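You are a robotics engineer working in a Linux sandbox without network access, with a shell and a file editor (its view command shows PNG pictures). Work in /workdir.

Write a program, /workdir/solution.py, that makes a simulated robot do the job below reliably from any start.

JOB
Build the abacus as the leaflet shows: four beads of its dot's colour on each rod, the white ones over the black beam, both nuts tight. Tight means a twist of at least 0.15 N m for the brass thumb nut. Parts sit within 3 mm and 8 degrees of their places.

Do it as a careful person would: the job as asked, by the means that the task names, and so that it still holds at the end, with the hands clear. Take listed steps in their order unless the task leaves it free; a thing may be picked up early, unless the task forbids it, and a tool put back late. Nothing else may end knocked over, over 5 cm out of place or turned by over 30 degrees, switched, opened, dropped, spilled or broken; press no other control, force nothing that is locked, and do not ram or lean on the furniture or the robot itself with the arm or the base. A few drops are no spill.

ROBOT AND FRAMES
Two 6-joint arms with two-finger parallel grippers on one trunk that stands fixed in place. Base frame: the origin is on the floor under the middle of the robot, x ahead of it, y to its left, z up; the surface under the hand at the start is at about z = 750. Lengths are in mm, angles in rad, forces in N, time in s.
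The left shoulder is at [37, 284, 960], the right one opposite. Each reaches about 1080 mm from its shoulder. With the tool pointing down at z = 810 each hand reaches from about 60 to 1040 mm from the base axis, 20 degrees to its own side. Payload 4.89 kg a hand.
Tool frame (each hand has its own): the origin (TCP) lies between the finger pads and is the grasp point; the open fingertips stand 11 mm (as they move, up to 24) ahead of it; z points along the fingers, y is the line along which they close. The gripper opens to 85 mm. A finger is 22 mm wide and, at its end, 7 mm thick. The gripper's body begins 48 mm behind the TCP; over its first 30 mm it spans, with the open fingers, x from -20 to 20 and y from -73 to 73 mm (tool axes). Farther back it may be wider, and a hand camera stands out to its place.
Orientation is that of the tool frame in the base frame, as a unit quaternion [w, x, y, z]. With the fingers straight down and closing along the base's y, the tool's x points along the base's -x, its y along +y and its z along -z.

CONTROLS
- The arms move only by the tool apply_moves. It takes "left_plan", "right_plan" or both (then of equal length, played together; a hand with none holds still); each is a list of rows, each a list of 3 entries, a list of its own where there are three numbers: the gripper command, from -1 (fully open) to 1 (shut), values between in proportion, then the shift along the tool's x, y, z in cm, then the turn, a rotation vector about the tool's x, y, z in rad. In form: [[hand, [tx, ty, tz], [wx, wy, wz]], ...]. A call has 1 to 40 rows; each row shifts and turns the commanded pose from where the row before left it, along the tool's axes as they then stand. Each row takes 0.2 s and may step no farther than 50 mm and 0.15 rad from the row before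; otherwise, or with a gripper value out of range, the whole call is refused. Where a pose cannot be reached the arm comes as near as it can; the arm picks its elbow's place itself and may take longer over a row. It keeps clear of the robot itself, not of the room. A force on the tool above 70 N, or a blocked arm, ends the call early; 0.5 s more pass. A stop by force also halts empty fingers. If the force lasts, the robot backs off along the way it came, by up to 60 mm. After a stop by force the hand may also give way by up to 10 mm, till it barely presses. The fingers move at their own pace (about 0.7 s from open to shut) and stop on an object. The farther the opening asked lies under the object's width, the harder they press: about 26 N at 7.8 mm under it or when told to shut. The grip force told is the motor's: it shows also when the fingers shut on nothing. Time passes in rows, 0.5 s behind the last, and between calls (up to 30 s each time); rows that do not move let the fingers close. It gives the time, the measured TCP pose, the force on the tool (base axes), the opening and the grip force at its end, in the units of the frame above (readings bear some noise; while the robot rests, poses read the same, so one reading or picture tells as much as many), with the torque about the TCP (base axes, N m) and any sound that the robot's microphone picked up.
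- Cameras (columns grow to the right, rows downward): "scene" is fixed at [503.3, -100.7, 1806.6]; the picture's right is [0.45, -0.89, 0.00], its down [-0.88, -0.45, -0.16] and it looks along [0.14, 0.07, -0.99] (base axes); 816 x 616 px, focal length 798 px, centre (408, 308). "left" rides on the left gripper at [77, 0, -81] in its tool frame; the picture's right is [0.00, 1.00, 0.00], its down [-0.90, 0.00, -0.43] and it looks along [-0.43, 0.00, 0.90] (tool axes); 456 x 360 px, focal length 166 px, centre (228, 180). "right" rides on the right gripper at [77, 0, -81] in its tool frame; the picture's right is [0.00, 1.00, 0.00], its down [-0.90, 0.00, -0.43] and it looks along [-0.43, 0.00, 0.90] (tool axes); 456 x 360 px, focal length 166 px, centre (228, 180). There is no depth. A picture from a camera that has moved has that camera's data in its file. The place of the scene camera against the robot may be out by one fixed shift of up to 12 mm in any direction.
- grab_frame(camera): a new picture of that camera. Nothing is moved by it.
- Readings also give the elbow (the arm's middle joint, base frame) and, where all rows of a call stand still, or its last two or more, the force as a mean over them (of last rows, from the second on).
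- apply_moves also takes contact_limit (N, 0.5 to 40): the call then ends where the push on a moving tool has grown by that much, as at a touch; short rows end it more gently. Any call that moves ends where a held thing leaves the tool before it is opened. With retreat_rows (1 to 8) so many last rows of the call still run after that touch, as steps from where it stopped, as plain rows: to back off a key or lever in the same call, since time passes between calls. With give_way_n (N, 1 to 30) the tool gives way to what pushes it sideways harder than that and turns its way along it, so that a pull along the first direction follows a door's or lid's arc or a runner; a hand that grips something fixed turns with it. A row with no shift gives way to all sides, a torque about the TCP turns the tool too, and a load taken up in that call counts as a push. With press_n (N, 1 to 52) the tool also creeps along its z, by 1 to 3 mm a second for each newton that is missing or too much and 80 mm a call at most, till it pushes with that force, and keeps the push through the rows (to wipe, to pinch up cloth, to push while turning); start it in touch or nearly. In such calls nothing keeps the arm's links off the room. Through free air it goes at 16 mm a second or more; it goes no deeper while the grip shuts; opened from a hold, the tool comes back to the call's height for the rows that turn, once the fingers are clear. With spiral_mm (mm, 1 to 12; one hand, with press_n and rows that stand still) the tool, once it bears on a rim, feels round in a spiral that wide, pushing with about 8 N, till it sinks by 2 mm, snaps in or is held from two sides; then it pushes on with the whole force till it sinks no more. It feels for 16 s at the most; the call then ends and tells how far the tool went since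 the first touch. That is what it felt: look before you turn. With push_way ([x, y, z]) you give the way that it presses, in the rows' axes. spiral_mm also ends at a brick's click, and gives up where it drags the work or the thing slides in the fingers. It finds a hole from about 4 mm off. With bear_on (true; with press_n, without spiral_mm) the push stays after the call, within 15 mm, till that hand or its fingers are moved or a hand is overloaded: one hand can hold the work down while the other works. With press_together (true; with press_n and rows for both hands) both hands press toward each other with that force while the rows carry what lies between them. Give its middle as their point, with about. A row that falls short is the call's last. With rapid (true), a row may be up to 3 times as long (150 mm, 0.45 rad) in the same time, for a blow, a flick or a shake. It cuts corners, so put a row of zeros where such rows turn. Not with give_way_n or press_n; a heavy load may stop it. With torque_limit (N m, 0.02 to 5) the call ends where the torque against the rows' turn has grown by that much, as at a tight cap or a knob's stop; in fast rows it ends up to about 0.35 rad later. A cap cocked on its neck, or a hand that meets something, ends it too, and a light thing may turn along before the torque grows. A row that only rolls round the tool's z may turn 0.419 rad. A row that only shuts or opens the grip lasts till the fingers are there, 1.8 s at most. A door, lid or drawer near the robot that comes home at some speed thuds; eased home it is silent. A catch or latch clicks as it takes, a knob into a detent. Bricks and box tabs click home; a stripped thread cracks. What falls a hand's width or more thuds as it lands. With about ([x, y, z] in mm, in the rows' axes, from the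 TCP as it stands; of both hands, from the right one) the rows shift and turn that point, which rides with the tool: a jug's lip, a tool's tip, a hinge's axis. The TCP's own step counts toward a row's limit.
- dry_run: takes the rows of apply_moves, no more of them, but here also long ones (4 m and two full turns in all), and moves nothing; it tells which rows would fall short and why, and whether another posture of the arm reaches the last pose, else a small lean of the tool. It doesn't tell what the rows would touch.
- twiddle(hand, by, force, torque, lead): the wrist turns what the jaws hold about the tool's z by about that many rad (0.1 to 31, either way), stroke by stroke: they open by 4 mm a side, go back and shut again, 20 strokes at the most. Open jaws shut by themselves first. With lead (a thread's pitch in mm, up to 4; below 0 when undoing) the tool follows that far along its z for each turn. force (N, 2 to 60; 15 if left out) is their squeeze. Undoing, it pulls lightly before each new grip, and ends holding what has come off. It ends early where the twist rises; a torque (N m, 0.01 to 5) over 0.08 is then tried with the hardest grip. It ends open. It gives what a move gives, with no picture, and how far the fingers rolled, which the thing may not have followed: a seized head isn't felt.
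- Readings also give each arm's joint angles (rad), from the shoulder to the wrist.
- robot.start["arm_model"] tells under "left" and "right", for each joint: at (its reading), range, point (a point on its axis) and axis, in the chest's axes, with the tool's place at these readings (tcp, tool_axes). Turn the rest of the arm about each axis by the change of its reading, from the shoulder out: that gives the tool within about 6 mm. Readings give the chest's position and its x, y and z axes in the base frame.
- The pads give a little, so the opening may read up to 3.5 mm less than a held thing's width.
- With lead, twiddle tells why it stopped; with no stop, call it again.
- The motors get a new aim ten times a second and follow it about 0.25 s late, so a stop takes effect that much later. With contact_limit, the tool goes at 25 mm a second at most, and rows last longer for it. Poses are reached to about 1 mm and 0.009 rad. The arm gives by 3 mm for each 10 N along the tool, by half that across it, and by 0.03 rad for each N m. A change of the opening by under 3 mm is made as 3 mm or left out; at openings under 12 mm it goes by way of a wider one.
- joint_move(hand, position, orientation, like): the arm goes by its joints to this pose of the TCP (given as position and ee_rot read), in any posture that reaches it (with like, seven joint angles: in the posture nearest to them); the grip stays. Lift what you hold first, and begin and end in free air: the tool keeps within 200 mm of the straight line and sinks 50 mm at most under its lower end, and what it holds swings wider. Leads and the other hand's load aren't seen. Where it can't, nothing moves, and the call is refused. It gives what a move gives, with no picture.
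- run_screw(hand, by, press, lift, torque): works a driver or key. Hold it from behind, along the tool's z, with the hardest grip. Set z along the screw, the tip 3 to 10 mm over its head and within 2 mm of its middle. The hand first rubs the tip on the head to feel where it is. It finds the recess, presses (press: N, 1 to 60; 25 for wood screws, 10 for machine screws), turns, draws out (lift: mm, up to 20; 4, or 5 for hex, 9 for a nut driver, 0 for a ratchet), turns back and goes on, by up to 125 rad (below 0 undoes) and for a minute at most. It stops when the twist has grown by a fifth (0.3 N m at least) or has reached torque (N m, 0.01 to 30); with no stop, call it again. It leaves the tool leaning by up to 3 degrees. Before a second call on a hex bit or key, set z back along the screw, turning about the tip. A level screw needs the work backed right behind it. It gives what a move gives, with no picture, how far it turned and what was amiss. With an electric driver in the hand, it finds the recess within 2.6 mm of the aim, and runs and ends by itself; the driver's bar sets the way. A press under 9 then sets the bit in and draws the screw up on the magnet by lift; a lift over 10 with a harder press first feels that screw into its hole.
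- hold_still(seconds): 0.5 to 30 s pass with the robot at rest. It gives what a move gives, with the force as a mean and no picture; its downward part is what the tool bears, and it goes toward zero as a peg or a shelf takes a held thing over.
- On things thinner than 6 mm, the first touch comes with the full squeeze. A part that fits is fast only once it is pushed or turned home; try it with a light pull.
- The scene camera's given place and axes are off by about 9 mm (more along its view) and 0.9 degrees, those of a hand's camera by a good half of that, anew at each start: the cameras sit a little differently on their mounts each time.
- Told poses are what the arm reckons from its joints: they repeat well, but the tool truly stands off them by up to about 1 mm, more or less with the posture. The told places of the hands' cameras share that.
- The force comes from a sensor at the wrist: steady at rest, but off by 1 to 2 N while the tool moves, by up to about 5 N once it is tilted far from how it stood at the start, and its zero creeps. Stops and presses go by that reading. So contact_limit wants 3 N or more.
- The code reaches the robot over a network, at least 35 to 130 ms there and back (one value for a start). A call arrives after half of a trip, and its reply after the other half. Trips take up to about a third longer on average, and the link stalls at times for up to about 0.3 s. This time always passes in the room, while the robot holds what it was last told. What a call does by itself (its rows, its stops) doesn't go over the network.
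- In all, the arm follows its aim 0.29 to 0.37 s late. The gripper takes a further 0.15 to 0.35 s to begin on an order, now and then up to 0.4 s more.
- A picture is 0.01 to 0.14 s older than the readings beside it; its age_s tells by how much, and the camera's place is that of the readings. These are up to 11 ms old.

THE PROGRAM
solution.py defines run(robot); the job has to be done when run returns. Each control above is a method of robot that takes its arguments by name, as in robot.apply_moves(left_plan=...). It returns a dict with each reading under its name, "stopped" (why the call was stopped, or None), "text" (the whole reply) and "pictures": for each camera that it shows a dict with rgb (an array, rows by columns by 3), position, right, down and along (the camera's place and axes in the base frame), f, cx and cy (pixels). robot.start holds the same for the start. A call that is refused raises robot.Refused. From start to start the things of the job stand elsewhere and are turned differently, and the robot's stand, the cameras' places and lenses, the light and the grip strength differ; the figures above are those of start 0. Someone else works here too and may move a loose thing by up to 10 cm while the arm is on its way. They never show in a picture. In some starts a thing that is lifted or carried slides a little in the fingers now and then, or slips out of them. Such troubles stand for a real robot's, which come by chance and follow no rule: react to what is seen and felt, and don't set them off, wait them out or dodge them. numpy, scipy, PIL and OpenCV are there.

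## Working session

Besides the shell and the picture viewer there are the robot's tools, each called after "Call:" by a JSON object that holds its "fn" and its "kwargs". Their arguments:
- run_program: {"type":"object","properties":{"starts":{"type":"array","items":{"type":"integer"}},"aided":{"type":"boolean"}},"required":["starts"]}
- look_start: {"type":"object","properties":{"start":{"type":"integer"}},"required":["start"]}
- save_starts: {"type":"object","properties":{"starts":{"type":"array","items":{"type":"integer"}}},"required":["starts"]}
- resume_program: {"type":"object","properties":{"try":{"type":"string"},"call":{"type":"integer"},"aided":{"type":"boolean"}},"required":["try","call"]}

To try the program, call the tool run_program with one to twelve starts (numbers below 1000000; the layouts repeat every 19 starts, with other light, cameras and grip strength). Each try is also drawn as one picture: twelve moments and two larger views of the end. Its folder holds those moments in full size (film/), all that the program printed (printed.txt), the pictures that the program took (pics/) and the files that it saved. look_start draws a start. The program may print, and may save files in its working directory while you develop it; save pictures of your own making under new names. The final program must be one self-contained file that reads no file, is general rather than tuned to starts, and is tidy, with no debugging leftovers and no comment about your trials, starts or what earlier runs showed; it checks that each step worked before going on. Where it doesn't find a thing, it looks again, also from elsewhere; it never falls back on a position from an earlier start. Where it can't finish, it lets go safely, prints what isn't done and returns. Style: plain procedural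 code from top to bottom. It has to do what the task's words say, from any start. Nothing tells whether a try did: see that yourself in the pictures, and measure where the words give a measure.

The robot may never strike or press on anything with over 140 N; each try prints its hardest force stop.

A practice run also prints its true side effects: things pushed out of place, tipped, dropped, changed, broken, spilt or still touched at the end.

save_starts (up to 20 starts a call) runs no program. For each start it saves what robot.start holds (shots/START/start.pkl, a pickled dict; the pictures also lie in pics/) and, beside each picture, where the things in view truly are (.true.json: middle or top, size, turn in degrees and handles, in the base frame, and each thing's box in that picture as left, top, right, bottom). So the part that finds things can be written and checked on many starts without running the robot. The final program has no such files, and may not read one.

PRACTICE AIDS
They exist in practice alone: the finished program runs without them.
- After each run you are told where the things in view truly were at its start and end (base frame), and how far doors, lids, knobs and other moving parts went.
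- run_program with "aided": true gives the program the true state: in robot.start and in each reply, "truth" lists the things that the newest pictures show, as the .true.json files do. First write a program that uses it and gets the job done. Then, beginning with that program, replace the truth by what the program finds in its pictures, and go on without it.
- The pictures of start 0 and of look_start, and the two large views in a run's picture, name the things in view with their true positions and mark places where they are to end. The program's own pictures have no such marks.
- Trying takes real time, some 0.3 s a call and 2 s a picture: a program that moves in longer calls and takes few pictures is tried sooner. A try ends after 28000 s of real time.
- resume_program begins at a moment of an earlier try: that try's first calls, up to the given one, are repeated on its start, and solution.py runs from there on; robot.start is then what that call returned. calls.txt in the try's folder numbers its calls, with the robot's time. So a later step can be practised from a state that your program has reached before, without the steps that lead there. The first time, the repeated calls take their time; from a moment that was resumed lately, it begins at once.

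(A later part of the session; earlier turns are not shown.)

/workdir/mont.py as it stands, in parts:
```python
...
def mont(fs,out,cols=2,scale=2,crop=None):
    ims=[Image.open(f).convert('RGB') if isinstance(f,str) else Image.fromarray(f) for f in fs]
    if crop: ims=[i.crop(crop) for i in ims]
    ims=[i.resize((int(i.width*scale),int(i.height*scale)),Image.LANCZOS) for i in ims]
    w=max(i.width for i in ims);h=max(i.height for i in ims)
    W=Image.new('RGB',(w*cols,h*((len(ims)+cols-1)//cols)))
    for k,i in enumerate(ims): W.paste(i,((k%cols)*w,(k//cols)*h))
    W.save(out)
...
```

Call:
{"fn": "run_program", "kwargs": {"starts": [76,77,78,79,80,81,83,85,86,88,91,93]}}

```text
start 76: the program ran to its end; ended at 1187 s after 542 calls; force stops 0; side effects: none; picture: runs/028_start76/film.png
truly, at the start (base frame, mm): red abacus bead middle [715.0, 230.0, 767.0], turned 116.0 degrees; yellow abacus bead middle [853.0, -26.0, 767.0], turned 165.0 degrees; blue abacus bead middle [706.0, 309.0, 758.0], turned -115.0 degrees; red abacus bead middle [650.0, 23.0, 767.0], turned 180.0 degrees; yellow abacus bead middle [616.0, 168.0, 767.0], turned 163.0 degrees; blue abacus bead middle [677.0, -50.0, 767.0], turned 0.0 degrees; red abacus bead middle [577.0, 299.0, 758.0], turned 48.0 degrees; yellow abacus bead middle [710.0, 152.0, 767.0], turned -90.0 degrees; blue abacus bead middle [677.0, -123.0, 767.0], turned -105.0 degrees; red abacus bead middle [582.0, 97.0, 767.0], turned -113.0 degrees; yellow abacus bead middle [564.0, -226.0, 767.0], turned 34.0 degrees; blue abacus bead middle [556.0, -37.0, 767.0], turned -155.0 degrees; white abacus bead middle [622.0, -63.0, 767.0], turned -170.0 degrees; white abacus bead middle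 [755.0, 138.0, 767.0], turned 81.0 degrees; white abacus bead middle [789.0, 84.0, 767.0], turned -32.0 degrees; black abacus beam middle [720.0, -255.0, 772.0], turned 0.0 degrees
truly, at the end (base frame, mm): red abacus bead middle [761.0, -24.0, 817.0], turned 95.0 degrees; yellow abacus bead middle [762.0, -70.0, 833.0], turned 82.0 degrees; blue abacus bead middle [763.0, -114.0, 785.0], turned -135.0 degrees; red abacus bead middle [762.0, -24.0, 785.0], turned 171.0 degrees; yellow abacus bead middle [763.0, -70.0, 785.0], turned 136.0 degrees; blue abacus bead middle [763.0, -114.0, 817.0], turned 6.0 degrees; red abacus bead middle [761.0, -25.0, 833.0], turned 52.0 degrees; yellow abacus bead middle [762.0, -70.0, 801.0], turned -80.0 degrees; blue abacus bead middle [762.0, -115.0, 833.0], turned -153.0 degrees; red abacus bead middle [761.0, -24.0, 801.0], turned -110.0 degrees; yellow abacus bead middle [762.0, -70.0, 817.0], turned 8.0 degrees; blue abacus bead middle [763.0, -115.0, 801.0], turned 173.0 degrees; white abacus bead middle [762.0, -25.0, 877.0], turned 156.0 degrees; white abacus bead middle [763.0, -114.0, 877.0], turned 72.0 degrees; white abacus bead middle [763.0, -70.0, 877.0], turned 10.0 degrees; black abacus beam middle [763.0, -69.0, 863.0], turned -90.0 degrees
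The abacus is built and both nuts are tight.

start 77: the program ran to its end; ended at 1296 s after 585 calls; force stops 0; side effects: none; picture: runs/028_start77/film.png
truly, at the start (base frame, mm): red abacus bead middle [814.0, 287.0, 758.0], turned 94.0 degrees; yellow abacus bead middle [957.0, 51.0, 767.0], turned 133.0 degrees; blue abacus bead middle [746.0, 235.0, 758.0], turned -83.0 degrees; red abacus bead middle [810.0, 43.0, 767.0], turned -90.0 degrees; yellow abacus bead middle [701.0, 93.0, 767.0], turned -59.0 degrees; blue abacus bead middle [764.0, -28.0, 767.0], turned 1.0 degrees; red abacus bead middle [624.0, 160.0, 761.0], turned 28.0 degrees; yellow abacus bead middle [642.0, -33.0, 767.0], turned 55.0 degrees; blue abacus bead middle [638.0, 64.0, 767.0], turned 77.0 degrees; red abacus bead middle [698.0, -131.0, 767.0], turned -138.0 degrees; yellow abacus bead middle [726.0, -184.0, 767.0], turned -147.0 degrees; blue abacus bead middle [691.0, 45.0, 767.0], turned -90.0 degrees; white abacus bead middle [749.0, 45.0, 767.0], turned -90.0 degrees; white abacus bead middle [860.0, 119.0, 767.0], turned -112.0 degrees; white abacus bead middle [870.0, 174.0, 767.0], turned 166.0 degrees; black abacus beam middle [820.0, -305.0, 772.0], turned 0.0 degrees
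truly, at the end (base frame, mm): red abacus bead middle [799.0, -47.0, 817.0], turned -124.0 degrees; yellow abacus bead middle [796.0, -93.0, 833.0], turned 110.0 degrees; blue abacus bead middle [792.0, -138.0, 785.0], turned -99.0 degrees; red abacus bead middle [798.0, -48.0, 785.0], turned -93.0 degrees; yellow abacus bead middle [795.0, -92.0, 785.0], turned -108.0 degrees; blue abacus bead middle [792.0, -138.0, 833.0], turned 45.0 degrees; red abacus bead middle [799.0, -47.0, 833.0], turned 75.0 degrees; yellow abacus bead middle [795.0, -93.0, 817.0], turned 73.0 degrees; blue abacus bead middle [792.0, -137.0, 801.0], turned 29.0 degrees; red abacus bead middle [799.0, -47.0, 801.0], turned 176.0 degrees; yellow abacus bead middle [795.0, -93.0, 801.0], turned -144.0 degrees; blue abacus bead middle [792.0, -137.0, 817.0], turned -95.0 degrees; white abacus bead middle [798.0, -47.0, 877.0], turned -72.0 degrees; white abacus bead middle [791.0, -137.0, 877.0], turned -119.0 degrees; white abacus bead middle [795.0, -92.0, 877.0], turned 149.0 degrees; black abacus beam middle [795.0, -92.0, 863.0], turned 85.0 degrees
The abacus is built and both nuts are tight.

start 78: the program ran to its end; ended at 1302 s after 574 calls; force stops 0; side effects: none; picture: runs/028_start78/film.png
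truly, at the start (base frame, mm): red abacus bead middle [695.0, 172.0, 767.0], turned 3.0 degrees; yellow abacus bead middle [955.0, 82.0, 767.0], turned 109.0 degrees; blue abacus bead middle [790.0, 296.0, 758.0], turned -127.0 degrees; red abacus bead middle [783.0, -41.0, 767.0], turned 176.0 degrees; yellow abacus bead middle [798.0, -169.0, 767.0], turned 136.0 degrees; blue abacus bead middle [838.0, 2.0, 767.0], turned -130.0 degrees; red abacus bead middle [880.0, 201.0, 767.0], turned 10.0 degrees; yellow abacus bead middle [825.0, 156.0, 767.0], turned 44.0 degrees; blue abacus bead middle [709.0, 7.0, 767.0], turned 107.0 degrees; red abacus bead middle [840.0, -110.0, 767.0], turned -94.0 degrees; yellow abacus bead middle [694.0, -81.0, 767.0], turned -114.0 degrees; blue abacus bead middle [674.0, 111.0, 761.0], turned -58.0 degrees; white abacus bead middle [767.0, 91.0, 767.0], turned -30.0 degrees; white abacus bead middle [921.0, 212.0, 767.0], turned -90.0 degrees; white abacus bead middle [1007.0, 83.0, 767.0], turned -157.0 degrees; black abacus beam middle [870.0, -255.0, 772.0], turned 0.0 degrees
truly, at the end (base frame, mm): red abacus bead middle [812.0, -12.0, 817.0], turned 123.0 degrees; yellow abacus bead middle [808.0, -58.0, 833.0], turned 133.0 degrees; blue abacus bead middle [805.0, -103.0, 785.0], turned -148.0 degrees; red abacus bead middle [813.0, -13.0, 785.0], turned 26.0 degrees; yellow abacus bead middle [808.0, -58.0, 801.0], turned 132.0 degrees; blue abacus bead middle [805.0, -101.0, 833.0], turned -129.0 degrees; red abacus bead middle [812.0, -13.0, 801.0], turned 7.0 degrees; yellow abacus bead middle [809.0, -57.0, 785.0], turned 2.0 degrees; blue abacus bead middle [804.0, -102.0, 817.0], turned -40.0 degrees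; red abacus bead middle [812.0, -13.0, 833.0], turned -102.0 degrees; yellow abacus bead middle [808.0, -58.0, 817.0], turned 81.0 degrees; blue abacus bead middle [805.0, -102.0, 801.0], turned 100.0 degrees; white abacus bead middle [813.0, -12.0, 877.0], turned 13.0 degrees; white abacus bead middle [808.0, -57.0, 877.0], turned -95.0 degrees; white abacus bead middle [804.0, -101.0, 877.0], turned -152.0 degrees; black abacus beam middle [809.0, -57.0, 863.0], turned 85.0 degrees
The abacus is built and both nuts are tight.

start 79: the program ran to its end; ended at 1429 s after 608 calls; force stops 0; side effects: none; picture: runs/028_start79/film.png
truly, at the start (base frame, mm): red abacus bead middle [673.0, 349.0, 758.0], turned -41.0 degrees; yellow abacus bead middle [770.0, 202.0, 767.0], turned -90.0 degrees; blue abacus bead middle [713.0, 296.0, 767.0], turned -139.0 degrees; red abacus bead middle [623.0, 140.0, 767.0], turned 22.0 degrees; yellow abacus bead middle [523.0, 216.0, 758.0], turned -158.0 degrees; blue abacus bead middle [677.0, 0.0, 767.0], turned 165.0 degrees; red abacus bead middle [591.0, 314.0, 762.0], turned -179.0 degrees; yellow abacus bead middle [627.0, 208.0, 767.0], turned 52.0 degrees; blue abacus bead middle [577.0, 169.0, 767.0], turned 106.0 degrees; red abacus bead middle [575.0, 57.0, 767.0], turned -78.0 degrees; yellow abacus bead middle [521.0, -48.0, 758.0], turned 45.0 degrees; blue abacus bead middle [523.0, 100.0, 760.0], turned 141.0 degrees; white abacus bead middle [630.0, 57.0, 767.0], turned 76.0 degrees; white abacus bead middle [771.0, 252.0, 767.0], turned 22.0 degrees; white abacus bead middle [862.0, 13.0, 767.0], turned 60.0 degrees; black abacus beam middle [720.0, -205.0, 772.0], turned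 0.0 degrees
truly, at the end (base frame, mm): red abacus bead middle [762.0, 25.0, 817.0], turned -29.0 degrees; yellow abacus bead middle [761.0, -20.0, 801.0], turned -156.0 degrees; blue abacus bead middle [762.0, -65.0, 785.0], turned 143.0 degrees; red abacus bead middle [761.0, 25.0, 785.0], turned 54.0 degrees; yellow abacus bead middle [761.0, -20.0, 817.0], turned -158.0 degrees; blue abacus bead middle [761.0, -64.0, 817.0], turned -156.0 degrees; red abacus bead middle [761.0, 25.0, 833.0], turned -159.0 degrees; yellow abacus bead middle [760.0, -20.0, 785.0], turned 69.0 degrees; blue abacus bead middle [761.0, -65.0, 833.0], turned 160.0 degrees; red abacus bead middle [761.0, 25.0, 801.0], turned -16.0 degrees; yellow abacus bead middle [761.0, -20.0, 833.0], turned 78.0 degrees; blue abacus bead middle [761.0, -65.0, 801.0], turned -139.0 degrees; white abacus bead middle [762.0, 25.0, 877.0], turned 94.0 degrees; white abacus bead middle [761.0, -20.0, 877.0], turned 24.0 degrees; white abacus bead middle [762.0, -65.0, 877.0], turned -21.0 degrees; black abacus beam middle [761.0, -20.0, 863.0], turned 90.0 degrees
The abacus is built and both nuts are tight.

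start 80: the program ran to its end; ended at 1415 s after 646 calls; force stops 0; side effects: none; picture: runs/028_start80/film.png
truly, at the start (base frame, mm): red abacus bead middle [670.0, 333.0, 762.0], turned -59.0 degrees; yellow abacus bead middle [928.0, 228.0, 767.0], turned 83.0 degrees; blue abacus bead middle [758.0, 361.0, 761.0], turned 50.0 degrees; red abacus bead middle [834.0, 96.0, 767.0], turned -126.0 degrees; yellow abacus bead middle [673.0, 176.0, 761.0], turned -100.0 degrees; blue abacus bead middle [760.0, 61.0, 767.0], turned -90.0 degrees; red abacus bead middle [873.0, 427.0, 758.0], turned -99.0 degrees; yellow abacus bead middle [731.0, 201.0, 767.0], turned 50.0 degrees; blue abacus bead middle [688.0, 248.0, 767.0], turned 83.0 degrees; red abacus bead middle [723.0, 130.0, 767.0], turned -123.0 degrees; yellow abacus bead middle [673.0, 44.0, 761.0], turned 101.0 degrees; blue abacus bead middle [713.0, -23.0, 767.0], turned -7.0 degrees; white abacus bead middle [804.0, 18.0, 767.0], turned -51.0 degrees; white abacus bead middle [921.0, 312.0, 767.0], turned -90.0 degrees; white abacus bead middle [973.0, 176.0, 767.0], turned 83.0 degrees; black abacus beam middle [895.0, -146.0, 772.0], turned 8.0 degrees
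truly, at the end (base frame, mm): red abacus bead middle [812.0, 58.0, 833.0], turned 162.0 degrees; yellow abacus bead middle [817.0, 14.0, 801.0], turned 174.0 degrees; blue abacus bead middle [821.0, -31.0, 833.0], turned -168.0 degrees; red abacus bead middle [812.0, 59.0, 801.0], turned -106.0 degrees; yellow abacus bead middle [818.0, 13.0, 833.0], turned 10.0 degrees; blue abacus bead middle [821.0, -31.0, 801.0], turned -86.0 degrees; red abacus bead middle [812.0, 58.0, 817.0], turned -111.0 degrees; yellow abacus bead middle [818.0, 13.0, 785.0], turned 49.0 degrees; blue abacus bead middle [821.0, -31.0, 785.0], turned 88.0 degrees; red abacus bead middle [813.0, 59.0, 785.0], turned 31.0 degrees; yellow abacus bead middle [817.0, 14.0, 817.0], turned -122.0 degrees; blue abacus bead middle [822.0, -31.0, 817.0], turned -12.0 degrees; white abacus bead middle [812.0, 58.0, 877.0], turned -98.0 degrees; white abacus bead middle [817.0, 14.0, 877.0], turned -86.0 degrees; white abacus bead middle [822.0, -31.0, 877.0], turned 81.0 degrees; black abacus beam middle [818.0, 14.0, 863.0], turned -85.0 degrees
The abacus is built and both nuts are tight.

start 81: the program ran to its end; ended at 1294 s after 578 calls; force stops 0; side effects: none; picture: runs/028_start81/film.png
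truly, at the start (base frame, mm): red abacus bead middle [637.0, 184.0, 767.0], turned 98.0 degrees; yellow abacus bead middle [870.0, 102.0, 767.0], turned -90.0 degrees; blue abacus bead middle [691.0, 262.0, 758.0], turned -171.0 degrees; red abacus bead middle [771.0, -76.0, 767.0], turned 67.0 degrees; yellow abacus bead middle [689.0, 100.0, 767.0], turned -90.0 degrees; blue abacus bead middle [749.0, -15.0, 767.0], turned -19.0 degrees; red abacus bead middle [639.0, 236.0, 758.0], turned -152.0 degrees; yellow abacus bead middle [837.0, 31.0, 767.0], turned 104.0 degrees; blue abacus bead middle [637.0, 57.0, 767.0], turned 92.0 degrees; red abacus bead middle [663.0, -180.0, 767.0], turned -137.0 degrees; yellow abacus bead middle [656.0, -32.0, 767.0], turned 59.0 degrees; blue abacus bead middle [627.0, -117.0, 762.0], turned -60.0 degrees; white abacus bead middle [742.0, 98.0, 767.0], turned 131.0 degrees; white abacus bead middle [944.0, 18.0, 767.0], turned 98.0 degrees; white abacus bead middle [946.0, -30.0, 767.0], turned -27.0 degrees; black abacus beam middle [854.0, -288.0, 772.0], turned 176.0 degrees
truly, at the end (base frame, mm): red abacus bead middle [810.0, -45.0, 833.0], turned 65.0 degrees; yellow abacus bead middle [808.0, -90.0, 817.0], turned -123.0 degrees; blue abacus bead middle [806.0, -136.0, 785.0], turned -163.0 degrees; red abacus bead middle [810.0, -45.0, 785.0], turned 39.0 degrees; yellow abacus bead middle [808.0, -91.0, 785.0], turned -107.0 degrees; blue abacus bead middle [806.0, -135.0, 817.0], turned 32.0 degrees; red abacus bead middle [810.0, -45.0, 817.0], turned -172.0 degrees; yellow abacus bead middle [808.0, -90.0, 833.0], turned 102.0 degrees; blue abacus bead middle [806.0, -135.0, 801.0], turned 64.0 degrees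; red abacus bead middle [810.0, -45.0, 801.0], turned 174.0 degrees; yellow abacus bead middle [808.0, -90.0, 801.0], turned 86.0 degrees; blue abacus bead middle [805.0, -135.0, 833.0], turned -137.0 degrees; white abacus bead middle [807.0, -90.0, 877.0], turned 126.0 degrees; white abacus bead middle [810.0, -46.0, 877.0], turned 110.0 degrees; white abacus bead middle [806.0, -135.0, 877.0], turned -88.0 degrees; black abacus beam middle [808.0, -90.0, 863.0], turned -92.0 degrees
The abacus is built and both nuts are tight.

start 83: the program ran to its end; ended at 2300 s after 817 calls; force stops 0; side effects: none; picture: runs/028_start83/film.png
truly, at the start (base frame, mm): red abacus bead middle [530.0, 204.0, 762.0], turned 66.0 degrees; yellow abacus bead middle [765.0, 31.0, 767.0], turned 149.0 degrees; blue abacus bead middle [653.0, 248.0, 758.0], turned 54.0 degrees; red abacus bead middle [691.0, 59.0, 767.0], turned 2.0 degrees; yellow abacus bead middle [543.0, -76.0, 767.0], turned 77.0 degrees; blue abacus bead middle [686.0, -59.0, 767.0], turned -143.0 degrees; red abacus bead middle [751.0, 136.0, 767.0], turned -94.0 degrees; yellow abacus bead middle [592.0, -86.0, 767.0], turned -132.0 degrees; blue abacus bead middle [684.0, 106.0, 767.0], turned -15.0 degrees; red abacus bead middle [552.0, 118.0, 767.0], turned 89.0 degrees; yellow abacus bead middle [685.0, -199.0, 767.0], turned -131.0 degrees; blue abacus bead middle [636.0, -241.0, 767.0], turned -171.0 degrees; white abacus bead middle [671.0, 5.0, 767.0], turned 76.0 degrees; white abacus bead middle [832.0, -57.0, 767.0], turned -70.0 degrees; white abacus bead middle [854.0, 51.0, 767.0], turned 135.0 degrees; black abacus beam middle [770.0, -298.0, 771.0],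 turned -2.0 degrees
truly, at the end (base frame, mm): red abacus bead middle [759.0, -75.0, 833.0], turned -145.0 degrees; yellow abacus bead middle [760.0, -120.0, 785.0], turned -135.0 degrees; blue abacus bead middle [759.0, -165.0, 785.0], turned 25.0 degrees; red abacus bead middle [760.0, -75.0, 801.0], turned -23.0 degrees; yellow abacus bead middle [543.0, -76.0, 767.0], turned 77.0 degrees; blue abacus bead middle [686.0, -59.0, 767.0], turned -143.0 degrees; red abacus bead middle [759.0, -75.0, 817.0], turned -145.0 degrees; yellow abacus bead middle [592.0, -86.0, 767.0], turned -132.0 degrees; blue abacus bead middle [759.0, -165.0, 801.0], turned -92.0 degrees; red abacus bead middle [759.0, -75.0, 785.0], turned 44.0 degrees; yellow abacus bead middle [759.0, -121.0, 801.0], turned -114.0 degrees; blue abacus bead middle [636.0, -241.0, 767.0], turned -171.0 degrees; white abacus bead middle [671.0, 5.0, 767.0], turned 76.0 degrees; white abacus bead middle [832.0, -57.0, 767.0], turned -70.0 degrees; white abacus bead middle [854.0, 51.0, 767.0], turned 135.0 degrees; black abacus beam middle [770.0, -298.0, 771.0], turned -2.0 degrees
Not done: the red bead could not be fitted.
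Still to be fitted: 11 x bead
Still to be fitted: 1 x beam
Still to be fitted: 1 x top bar
Still to be fitted: 2 x nut

start 85: the program ran to its end; ended at 1337 s after 604 calls; force stops 0; side effects: none; picture: runs/028_start85/film.png
truly, at the start (base frame, mm): red abacus bead middle [770.0, 448.0, 758.0], turned 165.0 degrees; yellow abacus bead middle [1009.0, 248.0, 767.0], turned -6.0 degrees; blue abacus bead middle [695.0, 376.0, 767.0], turned 161.0 degrees; red abacus bead middle [782.0, 246.0, 767.0], turned -179.0 degrees; yellow abacus bead middle [689.0, 265.0, 767.0], turned 106.0 degrees; blue abacus bead middle [836.0, 88.0, 767.0], turned 128.0 degrees; red abacus bead middle [872.0, 475.0, 758.0], turned -33.0 degrees; yellow abacus bead middle [849.0, 310.0, 767.0], turned -9.0 degrees; blue abacus bead middle [735.0, 39.0, 767.0], turned -159.0 degrees; red abacus bead middle [696.0, 104.0, 767.0], turned 73.0 degrees; yellow abacus bead middle [823.0, -46.0, 767.0], turned 64.0 degrees; blue abacus bead middle [742.0, 274.0, 767.0], turned 94.0 degrees; white abacus bead middle [832.0, 146.0, 767.0], turned 175.0 degrees; white abacus bead middle [940.0, 378.0, 767.0], turned 58.0 degrees; white abacus bead middle [993.0, 126.0, 767.0], turned 3.0 degrees; black abacus beam middle [870.0, -105.0, 772.0], turned 0.0 degrees
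truly, at the end (base frame, mm): red abacus bead middle [767.0, 96.0, 817.0], turned 161.0 degrees; yellow abacus bead middle [777.0, 52.0, 817.0], turned -5.0 degrees; blue abacus bead middle [786.0, 8.0, 817.0], turned 172.0 degrees; red abacus bead middle [766.0, 95.0, 785.0], turned -162.0 degrees; yellow abacus bead middle [777.0, 51.0, 833.0], turned 133.0 degrees; blue abacus bead middle [787.0, 8.0, 785.0], turned 122.0 degrees; red abacus bead middle [767.0, 95.0, 801.0], turned 148.0 degrees; yellow abacus bead middle [777.0, 52.0, 785.0], turned 91.0 degrees; blue abacus bead middle [786.0, 8.0, 833.0], turned -8.0 degrees; red abacus bead middle [767.0, 96.0, 833.0], turned 80.0 degrees; yellow abacus bead middle [776.0, 51.0, 801.0], turned 94.0 degrees; blue abacus bead middle [786.0, 7.0, 801.0], turned -87.0 degrees; white abacus bead middle [767.0, 95.0, 877.0], turned 136.0 degrees; white abacus bead middle [786.0, 8.0, 877.0], turned 51.0 degrees; white abacus bead middle [777.0, 51.0, 877.0], turned 2.0 degrees; black abacus beam middle [777.0, 51.0, 863.0], turned -78.0 degrees
The abacus is built and both nuts are tight.

start 86: the program ran to its end; ended at 1235 s after 511 calls; force stops 0; side effects: none; picture: runs/028_start86/film.png
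truly, at the start (base frame, mm): red abacus bead middle [624.0, 269.0, 758.0], turned 165.0 degrees; yellow abacus bead middle [856.0, 38.0, 767.0], turned -163.0 degrees; blue abacus bead middle [631.0, 213.0, 767.0], turned -91.0 degrees; red abacus bead middle [681.0, -25.0, 767.0], turned 49.0 degrees; yellow abacus bead middle [567.0, -22.0, 767.0], turned 117.0 degrees; blue abacus bead middle [706.0, 74.0, 767.0], turned -124.0 degrees; red abacus bead middle [617.0, 318.0, 758.0], turned 77.0 degrees; yellow abacus bead middle [556.0, -133.0, 767.0], turned -163.0 degrees; blue abacus bead middle [552.0, -90.0, 767.0], turned 1.0 degrees; red abacus bead middle [538.0, 134.0, 767.0], turned -146.0 degrees; yellow abacus bead middle [646.0, -167.0, 767.0], turned 8.0 degrees; blue abacus bead middle [542.0, 48.0, 767.0], turned 90.0 degrees; white abacus bead middle [649.0, 95.0, 767.0], turned -90.0 degrees; white abacus bead middle [771.0, 212.0, 767.0], turned -90.0 degrees; white abacus bead middle [787.0, 85.0, 767.0], turned 100.0 degrees; black abacus beam middle [720.0, -255.0, 772.0], turned 0.0 degrees
truly, at the end (base frame, mm): red abacus bead middle [759.0, -25.0, 833.0], turned -106.0 degrees; yellow abacus bead middle [761.0, -70.0, 833.0], turned -154.0 degrees; blue abacus bead middle [761.0, -116.0, 817.0], turned 14.0 degrees; red abacus bead middle [760.0, -25.0, 785.0], turned 11.0 degrees; yellow abacus bead middle [761.0, -71.0, 785.0], turned 111.0 degrees; blue abacus bead middle [760.0, -116.0, 801.0], turned -163.0 degrees; red abacus bead middle [760.0, -26.0, 817.0], turned 52.0 degrees; yellow abacus bead middle [760.0, -70.0, 801.0], turned -130.0 degrees; blue abacus bead middle [761.0, -116.0, 833.0], turned 32.0 degrees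; red abacus bead middle [760.0, -25.0, 801.0], turned 159.0 degrees; yellow abacus bead middle [760.0, -71.0, 817.0], turned 26.0 degrees; blue abacus bead middle [760.0, -115.0, 785.0], turned 120.0 degrees; white abacus bead middle [760.0, -26.0, 877.0], turned -90.0 degrees; white abacus bead middle [761.0, -71.0, 877.0], turned -90.0 degrees; white abacus bead middle [761.0, -116.0, 877.0], turned 168.0 degrees; black abacus beam middle [760.0, -70.0, 863.0], turned -90.0 degrees
The abacus is built and both nuts are tight.

start 88: the program ran to its end; ended at 1186 s after 523 calls; force stops 0; side effects: none; picture: runs/028_start88/film.png
truly, at the start (base frame, mm): red abacus bead middle [612.0, 255.0, 758.0], turned -61.0 degrees; yellow abacus bead middle [807.0, 10.0, 767.0], turned -7.0 degrees; blue abacus bead middle [645.0, 307.0, 758.0], turned -37.0 degrees; red abacus bead middle [566.0, -94.0, 767.0], turned 62.0 degrees; yellow abacus bead middle [539.0, 100.0, 767.0], turned -90.0 degrees; blue abacus bead middle [618.0, -2.0, 767.0], turned -32.0 degrees; red abacus bead middle [552.0, 279.0, 758.0], turned 109.0 degrees; yellow abacus bead middle [660.0, 102.0, 767.0], turned -90.0 degrees; blue abacus bead middle [492.0, 114.0, 767.0], turned -177.0 degrees; red abacus bead middle [505.0, -135.0, 767.0], turned 167.0 degrees; yellow abacus bead middle [510.0, -226.0, 767.0], turned 146.0 degrees; blue abacus bead middle [513.0, 40.0, 767.0], turned -116.0 degrees; white abacus bead middle [641.0, -82.0, 767.0], turned -165.0 degrees; white abacus bead middle [701.0, 30.0, 767.0], turned -81.0 degrees; white abacus bead middle [783.0, -61.0, 767.0], turned 79.0 degrees; black abacus beam middle [670.0, -305.0, 772.0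], turned 0.0 degrees
truly, at the end (base frame, mm): red abacus bead middle [713.0, -77.0, 817.0], turned -136.0 degrees; yellow abacus bead middle [713.0, -121.0, 833.0], turned -19.0 degrees; blue abacus bead middle [712.0, -167.0, 785.0], turned 63.0 degrees; red abacus bead middle [714.0, -77.0, 833.0], turned 60.0 degrees; yellow abacus bead middle [714.0, -122.0, 785.0], turned -90.0 degrees; blue abacus bead middle [712.0, -167.0, 833.0], turned 62.0 degrees; red abacus bead middle [713.0, -77.0, 801.0], turned 137.0 degrees; yellow abacus bead middle [712.0, -122.0, 817.0], turned -90.0 degrees; blue abacus bead middle [712.0, -166.0, 801.0], turned -95.0 degrees; red abacus bead middle [713.0, -77.0, 785.0], turned -178.0 degrees; yellow abacus bead middle [712.0, -121.0, 801.0], turned 168.0 degrees; blue abacus bead middle [712.0, -167.0, 817.0], turned -104.0 degrees; white abacus bead middle [712.0, -166.0, 877.0], turned -161.0 degrees; white abacus bead middle [713.0, -121.0, 877.0], turned -29.0 degrees; white abacus bead middle [713.0, -76.0, 877.0], turned -74.0 degrees; black abacus beam middle [713.0, -121.0, 863.0], turned -90.0 degrees
The abacus is built and both nuts are tight.

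start 91: the program ran to its end; ended at 1280 s after 585 calls; force stops 0; side effects: none; picture: runs/028_start91/film.png
truly, at the start (base frame, mm): red abacus bead middle [749.0, 343.0, 758.0], turned -158.0 degrees; yellow abacus bead middle [806.0, 170.0, 767.0], turned 128.0 degrees; blue abacus bead middle [811.0, 282.0, 767.0], turned 130.0 degrees; red abacus bead middle [721.0, 3.0, 767.0], turned 57.0 degrees; yellow abacus bead middle [694.0, -95.0, 767.0], turned 57.0 degrees; blue abacus bead middle [733.0, 102.0, 767.0], turned -95.0 degrees; red abacus bead middle [678.0, 333.0, 758.0], turned 46.0 degrees; yellow abacus bead middle [571.0, 82.0, 762.0], turned 96.0 degrees; blue abacus bead middle [608.0, 28.0, 767.0], turned -121.0 degrees; red abacus bead middle [610.0, 203.0, 767.0], turned 138.0 degrees; yellow abacus bead middle [644.0, -101.0, 767.0], turned -179.0 degrees; blue abacus bead middle [572.0, -126.0, 758.0], turned -125.0 degrees; white abacus bead middle [711.0, 153.0, 767.0], turned -40.0 degrees; white abacus bead middle [886.0, 147.0, 767.0], turned 81.0 degrees; white abacus bead middle [888.0, 53.0, 767.0], turned 138.0 degrees; black abacus beam middle [770.0, -205.0, 772.0], turned 0.0 degrees
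truly, at the end (base frame, mm): red abacus bead middle [809.0, 24.0, 817.0], turned 160.0 degrees; yellow abacus bead middle [809.0, -21.0, 801.0], turned 113.0 degrees; blue abacus bead middle [808.0, -66.0, 817.0], turned 119.0 degrees; red abacus bead middle [809.0, 25.0, 801.0], turned 107.0 degrees; yellow abacus bead middle [808.0, -21.0, 785.0], turned 88.0 degrees; blue abacus bead middle [808.0, -66.0, 785.0], turned -110.0 degrees; red abacus bead middle [808.0, 25.0, 833.0], turned 49.0 degrees; yellow abacus bead middle [809.0, -20.0, 833.0], turned -55.0 degrees; blue abacus bead middle [808.0, -66.0, 801.0], turned -111.0 degrees; red abacus bead middle [808.0, 25.0, 785.0], turned 129.0 degrees; yellow abacus bead middle [808.0, -20.0, 817.0], turned -175.0 degrees; blue abacus bead middle [808.0, -65.0, 833.0], turned -121.0 degrees; white abacus bead middle [808.0, 24.0, 877.0], turned 5.0 degrees; white abacus bead middle [809.0, -21.0, 877.0], turned 79.0 degrees; white abacus bead middle [808.0, -65.0, 877.0], turned 142.0 degrees; black abacus beam middle [808.0, -21.0, 863.0], turned -90.0 degrees
The abacus is built and both nuts are tight.

start 93: the program ran to its end; ended at 1248 s after 558 calls; force stops 0; side effects: none; picture: runs/028_start93/film.png
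truly, at the start (base frame, mm): red abacus bead middle [678.0, 270.0, 767.0], turned -16.0 degrees; yellow abacus bead middle [887.0, 196.0, 767.0], turned 75.0 degrees; blue abacus bead middle [788.0, 358.0, 758.0], turned -3.0 degrees; red abacus bead middle [811.0, 143.0, 767.0], turned -90.0 degrees; yellow abacus bead middle [689.0, 200.0, 767.0], turned -90.0 degrees; blue abacus bead middle [771.0, 28.0, 767.0], turned 30.0 degrees; red abacus bead middle [774.0, 406.0, 758.0], turned 135.0 degrees; yellow abacus bead middle [707.0, 57.0, 767.0], turned -135.0 degrees; blue abacus bead middle [659.0, 54.0, 767.0], turned 157.0 degrees; red abacus bead middle [651.0, -39.0, 767.0], turned -13.0 degrees; yellow abacus bead middle [758.0, -103.0, 767.0], turned -108.0 degrees; blue abacus bead middle [750.0, 211.0, 767.0], turned -128.0 degrees; white abacus bead middle [742.0, 117.0, 767.0], turned -169.0 degrees; white abacus bead middle [927.0, 42.0, 767.0], turned 8.0 degrees; white abacus bead middle [869.0, 145.0, 767.0], turned -90.0 degrees; black abacus beam middle [820.0, -205.0, 772.0], turned 0.0 degrees
truly, at the end (base frame, mm): red abacus bead middle [814.0, 26.0, 785.0], turned 96.0 degrees; yellow abacus bead middle [808.0, -19.0, 801.0], turned 46.0 degrees; blue abacus bead middle [801.0, -64.0, 785.0], turned -6.0 degrees; red abacus bead middle [813.0, 25.0, 801.0], turned -90.0 degrees; yellow abacus bead middle [807.0, -19.0, 785.0], turned 23.0 degrees; blue abacus bead middle [801.0, -64.0, 801.0], turned 1.0 degrees; red abacus bead middle [813.0, 25.0, 817.0], turned -103.0 degrees; yellow abacus bead middle [808.0, -19.0, 817.0], turned -7.0 degrees; blue abacus bead middle [801.0, -64.0, 833.0], turned -73.0 degrees; red abacus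 bead middle [813.0, 26.0, 833.0], turned 78.0 degrees; yellow abacus bead middle [808.0, -19.0, 833.0], turned -127.0 degrees; blue abacus bead middle [801.0, -64.0, 817.0], turned 17.0 degrees; white abacus bead middle [814.0, 26.0, 877.0], turned -120.0 degrees; white abacus bead middle [802.0, -64.0, 877.0], turned 63.0 degrees; white abacus bead middle [808.0, -18.0, 877.0], turned -82.0 degrees; black abacus beam middle [807.0, -19.0, 863.0], turned 82.0 degrees
The abacus is built and both nuts are tight.
```

```bash
cd /workdir; ls runs/028_start83/pics | grep png | tr '\n' ' ' | cut -c1-1500; echo; grep -n "grab_frame" runs/028_start83/calls.txt | sed -n '34,56p' | cut -c1-100; cat mont.py
```

```text
000_left.png 000_right.png 000_scene.png 003_scene.png 005_left.png 008_left.png 010_left.png 012_left.png 015_left.png 017_left.png 020_left.png 025_right.png 028_right.png 030_right.png 032_right.png 035_right.png 037_right.png 040_right.png 042_scene.png 043_scene.png 048_left.png 051_left.png 063_left.png 076_left.png 079_left.png 082_left.png 093_left.png 104_left.png 108_left.png 110_left.png 122_left.png 132_left.png 137_right.png 139_right.png 151_right.png 163_right.png 166_right.png 168_right.png 177_right.png 180_right.png 182_right.png 192_right.png 194_right.png 196_right.png 198_scene.png 202_left.png 205_left.png 212_left.png 224_left.png 226_left.png 228_left.png 231_scene.png 234_left.png 236_left.png 245_left.png 256_left.png 258_left.png 260_left.png 262_scene.png 265_left.png 267_left.png 269_left.png 272_left.png 280_left.png 290_left.png 292_left.png 294_left.png 297_scene.png 298_scene.png 301_left.png 303_left.png 305_left.png 310_right.png 315_left.png 319_right.png 321_right.png 323_right.png 326_right.png 328_right.png 332_left.png 335_left.png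 337_left.png 339_left.png 342_left.png 345_scene.png 346_scene.png 349_left.png 351_scene.png 352_scene.png 355_left.png 357_left.png 359_left.png 362_right.png 367_left.png 372_right.png 374_right.png 377_right.png 379_right.png 381_right.png 384_left.png 386_left.png 389_left.png 391_left.png 393_scene.png 396_left.png 398_left.png 400_left.png 404_right.png 410_left.png 413_right.png 415_right.png 417_righ

140:140 224.7 s grab_frame
142:142 226.8 s grab_frame
150:150 242.8 s grab_frame
152:152 246.8 s grab_frame
154:154 250.1 s grab_frame
163:163 262.4 s grab_frame
165:165 263.4 s grab_frame
167:167 264.4 s grab_frame
169:169 268.1 s grab_frame
173:173 281.6 s grab_frame
175:175 283.4 s grab_frame
182:182 296.2 s grab_frame
193:193 309.5 s grab_frame
195:195 310.5 s grab_frame
197:197 311.6 s grab_frame
199:199 316.0 s grab_frame
202:202 329.5 s grab_frame
204:204 332.2 s grab_frame
212:212 346.8 s grab_frame
222:222 359.3 s grab_frame
224:224 360.3 s grab_frame
226:226 361.3 s grab_frame
228:228 365.8 s grab_frame
import sys
from PIL import Image
def mont(fs,out,cols=2,scale=2,crop=None):
    ims=[Image.open(f).convert('RGB') if isinstance(f,str) else Image.fromarray(f) for f in fs]
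    if crop: ims=[i.crop(crop) for i in ims]
    ims=[i.resize((int(i.width*scale),int(i.height*scale)),Image.LANCZOS) for i in ims]
    w=max(i.width for i in ims);h=max(i.height for i in ims)
    W=Image.new('RGB',(w*cols,h*((len(ims)+cols-1)//cols)))
    for k,i in enumerate(ims): W.paste(i,((k%cols)*w,(k//cols)*h))
    W.save(out)
if __name__=='__main__':
    mont(sys.argv[4:],sys.argv[1],int(sys.argv[2]),float(sys.argv[3]))
```

```bash
cd /workdir; python3 -c "
from mont import mont
d='runs/028_start83/pics/'
mont([d+x+'.png' for x in '163_right 192_right 194_right 196_right 224_left 226_left 228_left 256_left 258_left 290_left 292_left 294_left'.split()],'tmp/a.png',4,2,(118,70,338,250))"; cat runs/028_start83/pics/192_right.json | head -c 700
```

```text
{"position": [615.3, -98.7, 983.9], "right": [0.001, 1.0, -0.0009], "down": [0.5703, 0.0002, 0.8215], "along": [0.8215, -0.0013, -0.5703], "f": 165.6, "cx": 228.0, "cy": 180.0, "age_s": 0.097}
```

View /workdir/tmp/a.png

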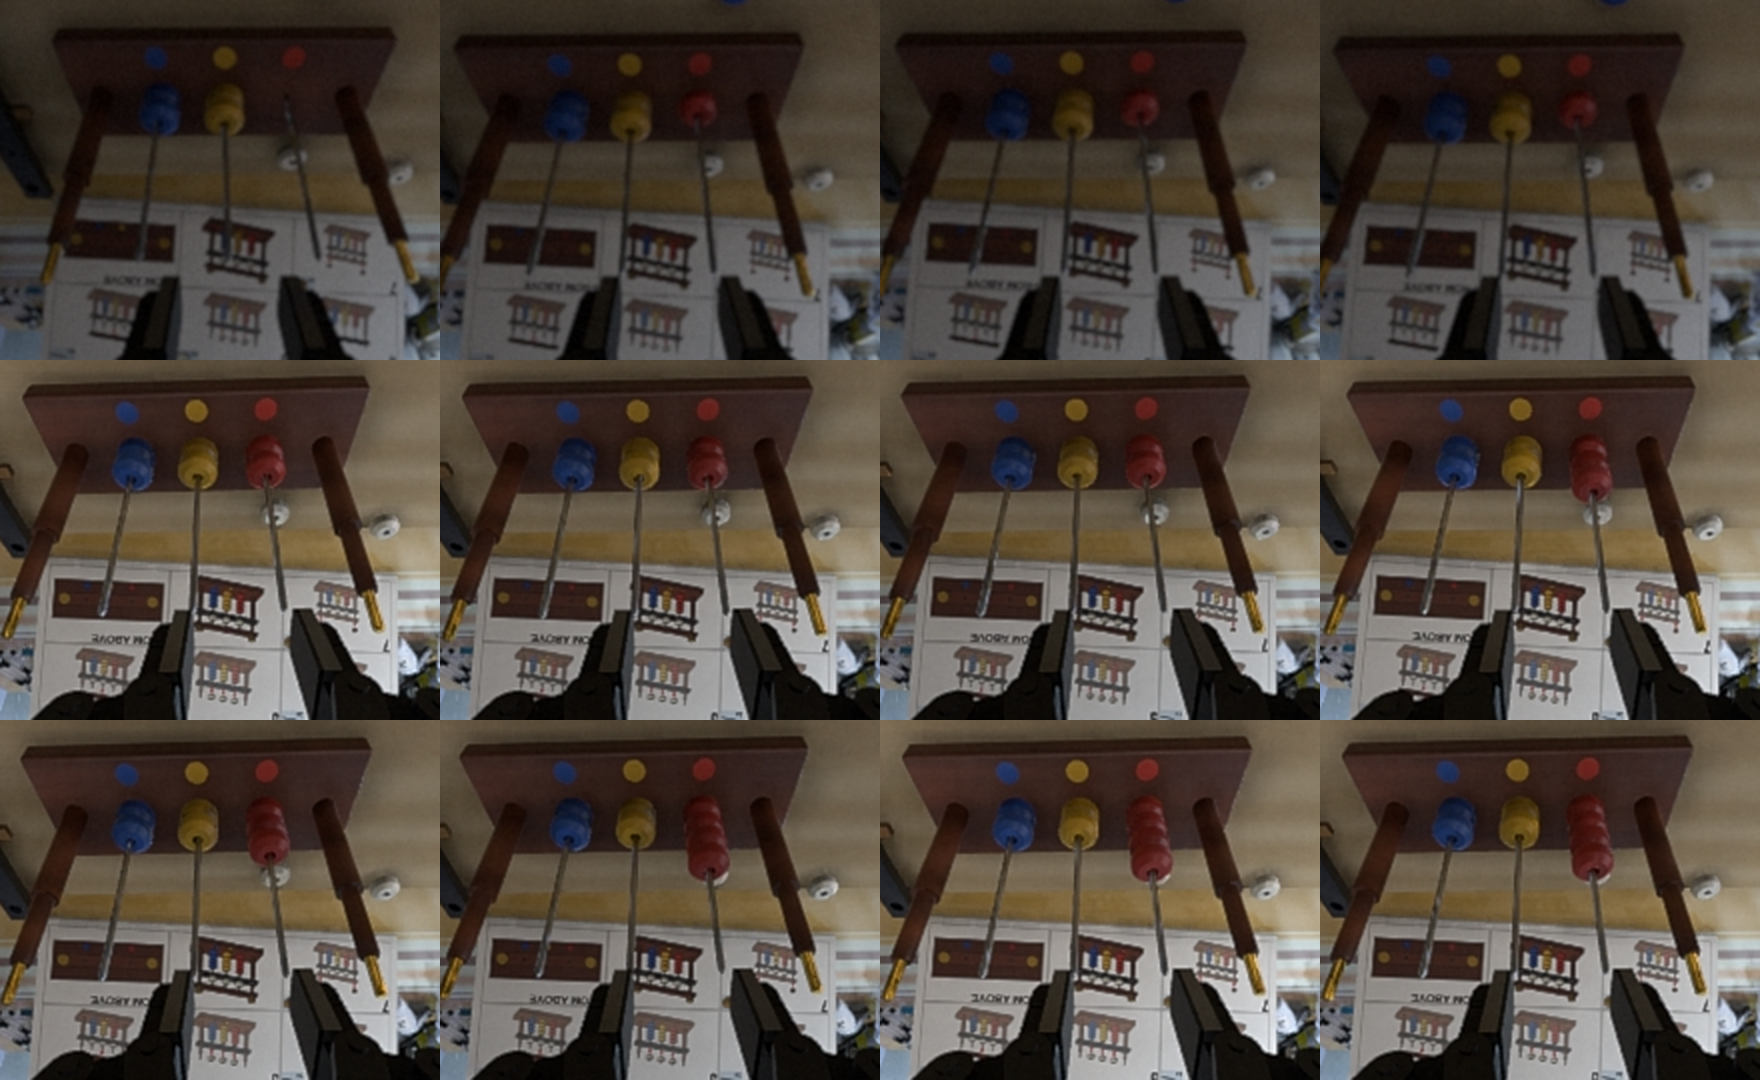

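Call:
{"fn": "save_starts", "kwargs": {"starts": [100,101,102,103,104,105,106,107,108,109,110,111,112,113,114,115,116,117,118,119]}}

```text
shots/100: start.pkl, pics/000_scene.true.json, pics/000_right.true.json, pics/000_left.true.json
shots/101: start.pkl, pics/000_scene.true.json, pics/000_right.true.json, pics/000_left.true.json
shots/102: start.pkl, pics/000_scene.true.json, pics/000_right.true.json, pics/000_left.true.json
shots/103: start.pkl, pics/000_scene.true.json, pics/000_right.true.json, pics/000_left.true.json
shots/104: start.pkl, pics/000_scene.true.json, pics/000_right.true.json, pics/000_left.true.json
shots/105: start.pkl, pics/000_scene.true.json, pics/000_right.true.json, pics/000_left.true.json
shots/106: start.pkl, pics/000_scene.true.json, pics/000_right.true.json, pics/000_left.true.json
shots/107: start.pkl, pics/000_scene.true.json, pics/000_right.true.json, pics/000_left.true.json
shots/108: start.pkl, pics/000_scene.true.json, pics/000_right.true.json, pics/000_left.true.json
shots/109: start.pkl, pics/000_scene.true.json, pics/000_right.true.json, pics/000_left.true.json
shots/110: start.pkl, pics/000_scene.true.json, pics/000_right.true.json, pics/000_left.true.json
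shots/111: start.pkl, pics/000_scene.true.json, pics/000_right.true.json, pics/000_left.true.json
shots/112: start.pkl, pics/000_scene.true.json, pics/000_right.true.json, pics/000_left.true.json
shots/113: start.pkl, pics/000_scene.true.json, pics/000_right.true.json, pics/000_left.true.json
shots/114: start.pkl, pics/000_scene.true.json, pics/000_right.true.json, pics/000_left.true.json
shots/115: start.pkl, pics/000_scene.true.json, pics/000_right.true.json, pics/000_left.true.json
shots/116: start.pkl, pics/000_scene.true.json, pics/000_right.true.json, pics/000_left.true.json
shots/117: start.pkl, pics/000_scene.true.json, pics/000_right.true.json, pics/000_left.true.json
shots/118: start.pkl, pics/000_scene.true.json, pics/000_right.true.json, pics/000_left.true.json
shots/119: start.pkl, pics/000_scene.true.json, pics/000_right.true.json, pics/000_left.true.json
```

Call:
{"fn": "save_starts", "kwargs": {"starts": [120,121,122,123,124,125,126,127,128,129,130,131,132,133,134,135,136,137,138,139]}}

```text
shots/120: start.pkl, pics/000_scene.true.json, pics/000_right.true.json, pics/000_left.true.json
shots/121: start.pkl, pics/000_scene.true.json, pics/000_right.true.json, pics/000_left.true.json
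shots/122: start.pkl, pics/000_scene.true.json, pics/000_right.true.json, pics/000_left.true.json
shots/123: start.pkl, pics/000_scene.true.json, pics/000_right.true.json, pics/000_left.true.json
shots/124: start.pkl, pics/000_scene.true.json, pics/000_right.true.json, pics/000_left.true.json
shots/125: start.pkl, pics/000_scene.true.json, pics/000_right.true.json, pics/000_left.true.json
shots/126: start.pkl, pics/000_scene.true.json, pics/000_right.true.json, pics/000_left.true.json
shots/127: start.pkl, pics/000_scene.true.json, pics/000_right.true.json, pics/000_left.true.json
shots/128: start.pkl, pics/000_scene.true.json, pics/000_right.true.json, pics/000_left.true.json
shots/129: start.pkl, pics/000_scene.true.json, pics/000_right.true.json, pics/000_left.true.json
shots/130: start.pkl, pics/000_scene.true.json, pics/000_right.true.json, pics/000_left.true.json
shots/131: start.pkl, pics/000_scene.true.json, pics/000_right.true.json, pics/000_left.true.json
shots/132: start.pkl, pics/000_scene.true.json, pics/000_right.true.json, pics/000_left.true.json
shots/133: start.pkl, pics/000_scene.true.json, pics/000_right.true.json, pics/000_left.true.json
shots/134: start.pkl, pics/000_scene.true.json, pics/000_right.true.json, pics/000_left.true.json
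shots/135: start.pkl, pics/000_scene.true.json, pics/000_right.true.json, pics/000_left.true.json
shots/136: start.pkl, pics/000_scene.true.json, pics/000_right.true.json, pics/000_left.true.json
shots/137: start.pkl, pics/000_scene.true.json, pics/000_right.true.json, pics/000_left.true.json
shots/138: start.pkl, pics/000_scene.true.json, pics/000_right.true.json, pics/000_left.true.json
shots/139: start.pkl, pics/000_scene.true.json, pics/000_right.true.json, pics/000_left.true.json
```

Call:
{"fn": "save_starts", "kwargs": {"starts": [140,141,142,143,144,145,146,147,148,149,150,151,152,153,154,155,156,157,158,159]}}

```text
shots/140: start.pkl, pics/000_scene.true.json, pics/000_right.true.json, pics/000_left.true.json
shots/141: start.pkl, pics/000_scene.true.json, pics/000_right.true.json, pics/000_left.true.json
shots/142: start.pkl, pics/000_scene.true.json, pics/000_right.true.json, pics/000_left.true.json
shots/143: start.pkl, pics/000_scene.true.json, pics/000_right.true.json, pics/000_left.true.json
shots/144: start.pkl, pics/000_scene.true.json, pics/000_right.true.json, pics/000_left.true.json
shots/145: start.pkl, pics/000_scene.true.json, pics/000_right.true.json, pics/000_left.true.json
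shots/146: start.pkl, pics/000_scene.true.json, pics/000_right.true.json, pics/000_left.true.json
shots/147: start.pkl, pics/000_scene.true.json, pics/000_right.true.json, pics/000_left.true.json
shots/148: start.pkl, pics/000_scene.true.json, pics/000_right.true.json, pics/000_left.true.json
shots/149: start.pkl, pics/000_scene.true.json, pics/000_right.true.json, pics/000_left.true.json
shots/150: start.pkl, pics/000_scene.true.json, pics/000_right.true.json, pics/000_left.true.json
shots/151: start.pkl, pics/000_scene.true.json, pics/000_right.true.json, pics/000_left.true.json
shots/152: start.pkl, pics/000_scene.true.json, pics/000_right.true.json, pics/000_left.true.json
shots/153: start.pkl, pics/000_scene.true.json, pics/000_right.true.json, pics/000_left.true.json
shots/154: start.pkl, pics/000_scene.true.json, pics/000_right.true.json, pics/000_left.true.json
shots/155: start.pkl, pics/000_scene.true.json, pics/000_right.true.json, pics/000_left.true.json
shots/156: start.pkl, pics/000_scene.true.json, pics/000_right.true.json, pics/000_left.true.json
shots/157: start.pkl, pics/000_scene.true.json, pics/000_right.true.json, pics/000_left.true.json
shots/158: start.pkl, pics/000_scene.true.json, pics/000_right.true.json, pics/000_left.true.json
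shots/159: start.pkl, pics/000_scene.true.json, pics/000_right.true.json, pics/000_left.true.json
```

```bash
cd /workdir; cat > t37.py <<'E'
import glob,cv2,numpy as np,re,os
rows=[]
for d in sorted(glob.glob('runs/018_*')+glob.glob('runs/019_*')+glob.glob('runs/025_*')+glob.glob('runs/028_*'))+['shots/%d'%s for s in range(100,160)]:
    r=[]
    for c in('left','right','scene'):
        im=cv2.imread(f'{d}/pics/000_{c}.png').astype(float); g=im.mean(2)
        r.append((np.median(g),np.percentile(g,95)))
    lo=''
    if os.path.exists(d+'/trace.txt'):
        s=[float(x) for x in re.findall(r'sits = True sh ([\d.]+)',open(d+'/trace.txt').read())]; lo='%.2f'%min(s)
    rows.append((min(r[0][0],r[1][0]),d,r,lo))
for _,d,r,lo in sorted(rows)[:22]+sorted(rows)[-6:]: print(d,' '.join('%3.0f/%3.0f'%x for x in r),lo)
print(np.percentile([x[0] for x in rows],[0,10,25,50,75,100]), np.percentile([x[2][2][0] for x in rows],[0,10,25,50,75,100]))
print(sorted((round(x[2][2][0]),x[1]) for x in rows)[:6])
E
python3 t37.py
```

```text
runs/025_start63  43/130  68/179  77/171 0.61
runs/028_start83  73/171  47/102  66/162 
runs/025_start58  49/129  80/170  80/161 0.47
shots/153  51/147  58/164 101/180 
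runs/028_start80  65/161  54/127  90/164 
runs/025_start68  55/134  64/147  84/173 0.54
shots/137  70/155  55/123  78/155 
shots/114  56/126  86/148  80/148 
runs/018_start19  56/150  70/148  83/161 0.57
shots/130  57/170  78/188  69/186 
runs/028_start77  57/146  85/160  73/152 
shots/123  59/148  68/140  82/156 
shots/106  60/148  77/157  98/191 
shots/125  60/159  63/168 101/208 
shots/147  60/153  63/166  91/178 
runs/025_start70  60/152  70/161  77/192 0.54
shots/103  60/152  80/145  79/142 
shots/155  60/145  79/167  79/190 
runs/018_start24  60/145  78/190  80/161 0.59
shots/141  60/149  84/155  83/171 
runs/018_start26  61/162  84/175  76/205 0.57
shots/124  62/155  75/145  84/171 
runs/028_start78  87/174  98/174  97/154 
shots/107  94/169  87/172  68/174 
shots/111  90/201  90/189  80/188 
runs/025_start62  98/208  90/181  98/191 0.56
runs/018_start30  93/187  93/177 100/192 0.65
runs/019_start45 104/212 101/182  94/199 0.62
[ 42.66666667  58.63333333  63.          69.          75.5
 101.        ] [ 60.          74.23333333  78.66666667  83.16666667  92.5
 109.33333333]
[(60, 'shots/158'), (62, 'shots/145'), (65, 'shots/118'), (66, 'runs/028_start83'), (68, 'shots/107'), (69, 'shots/130')]
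```

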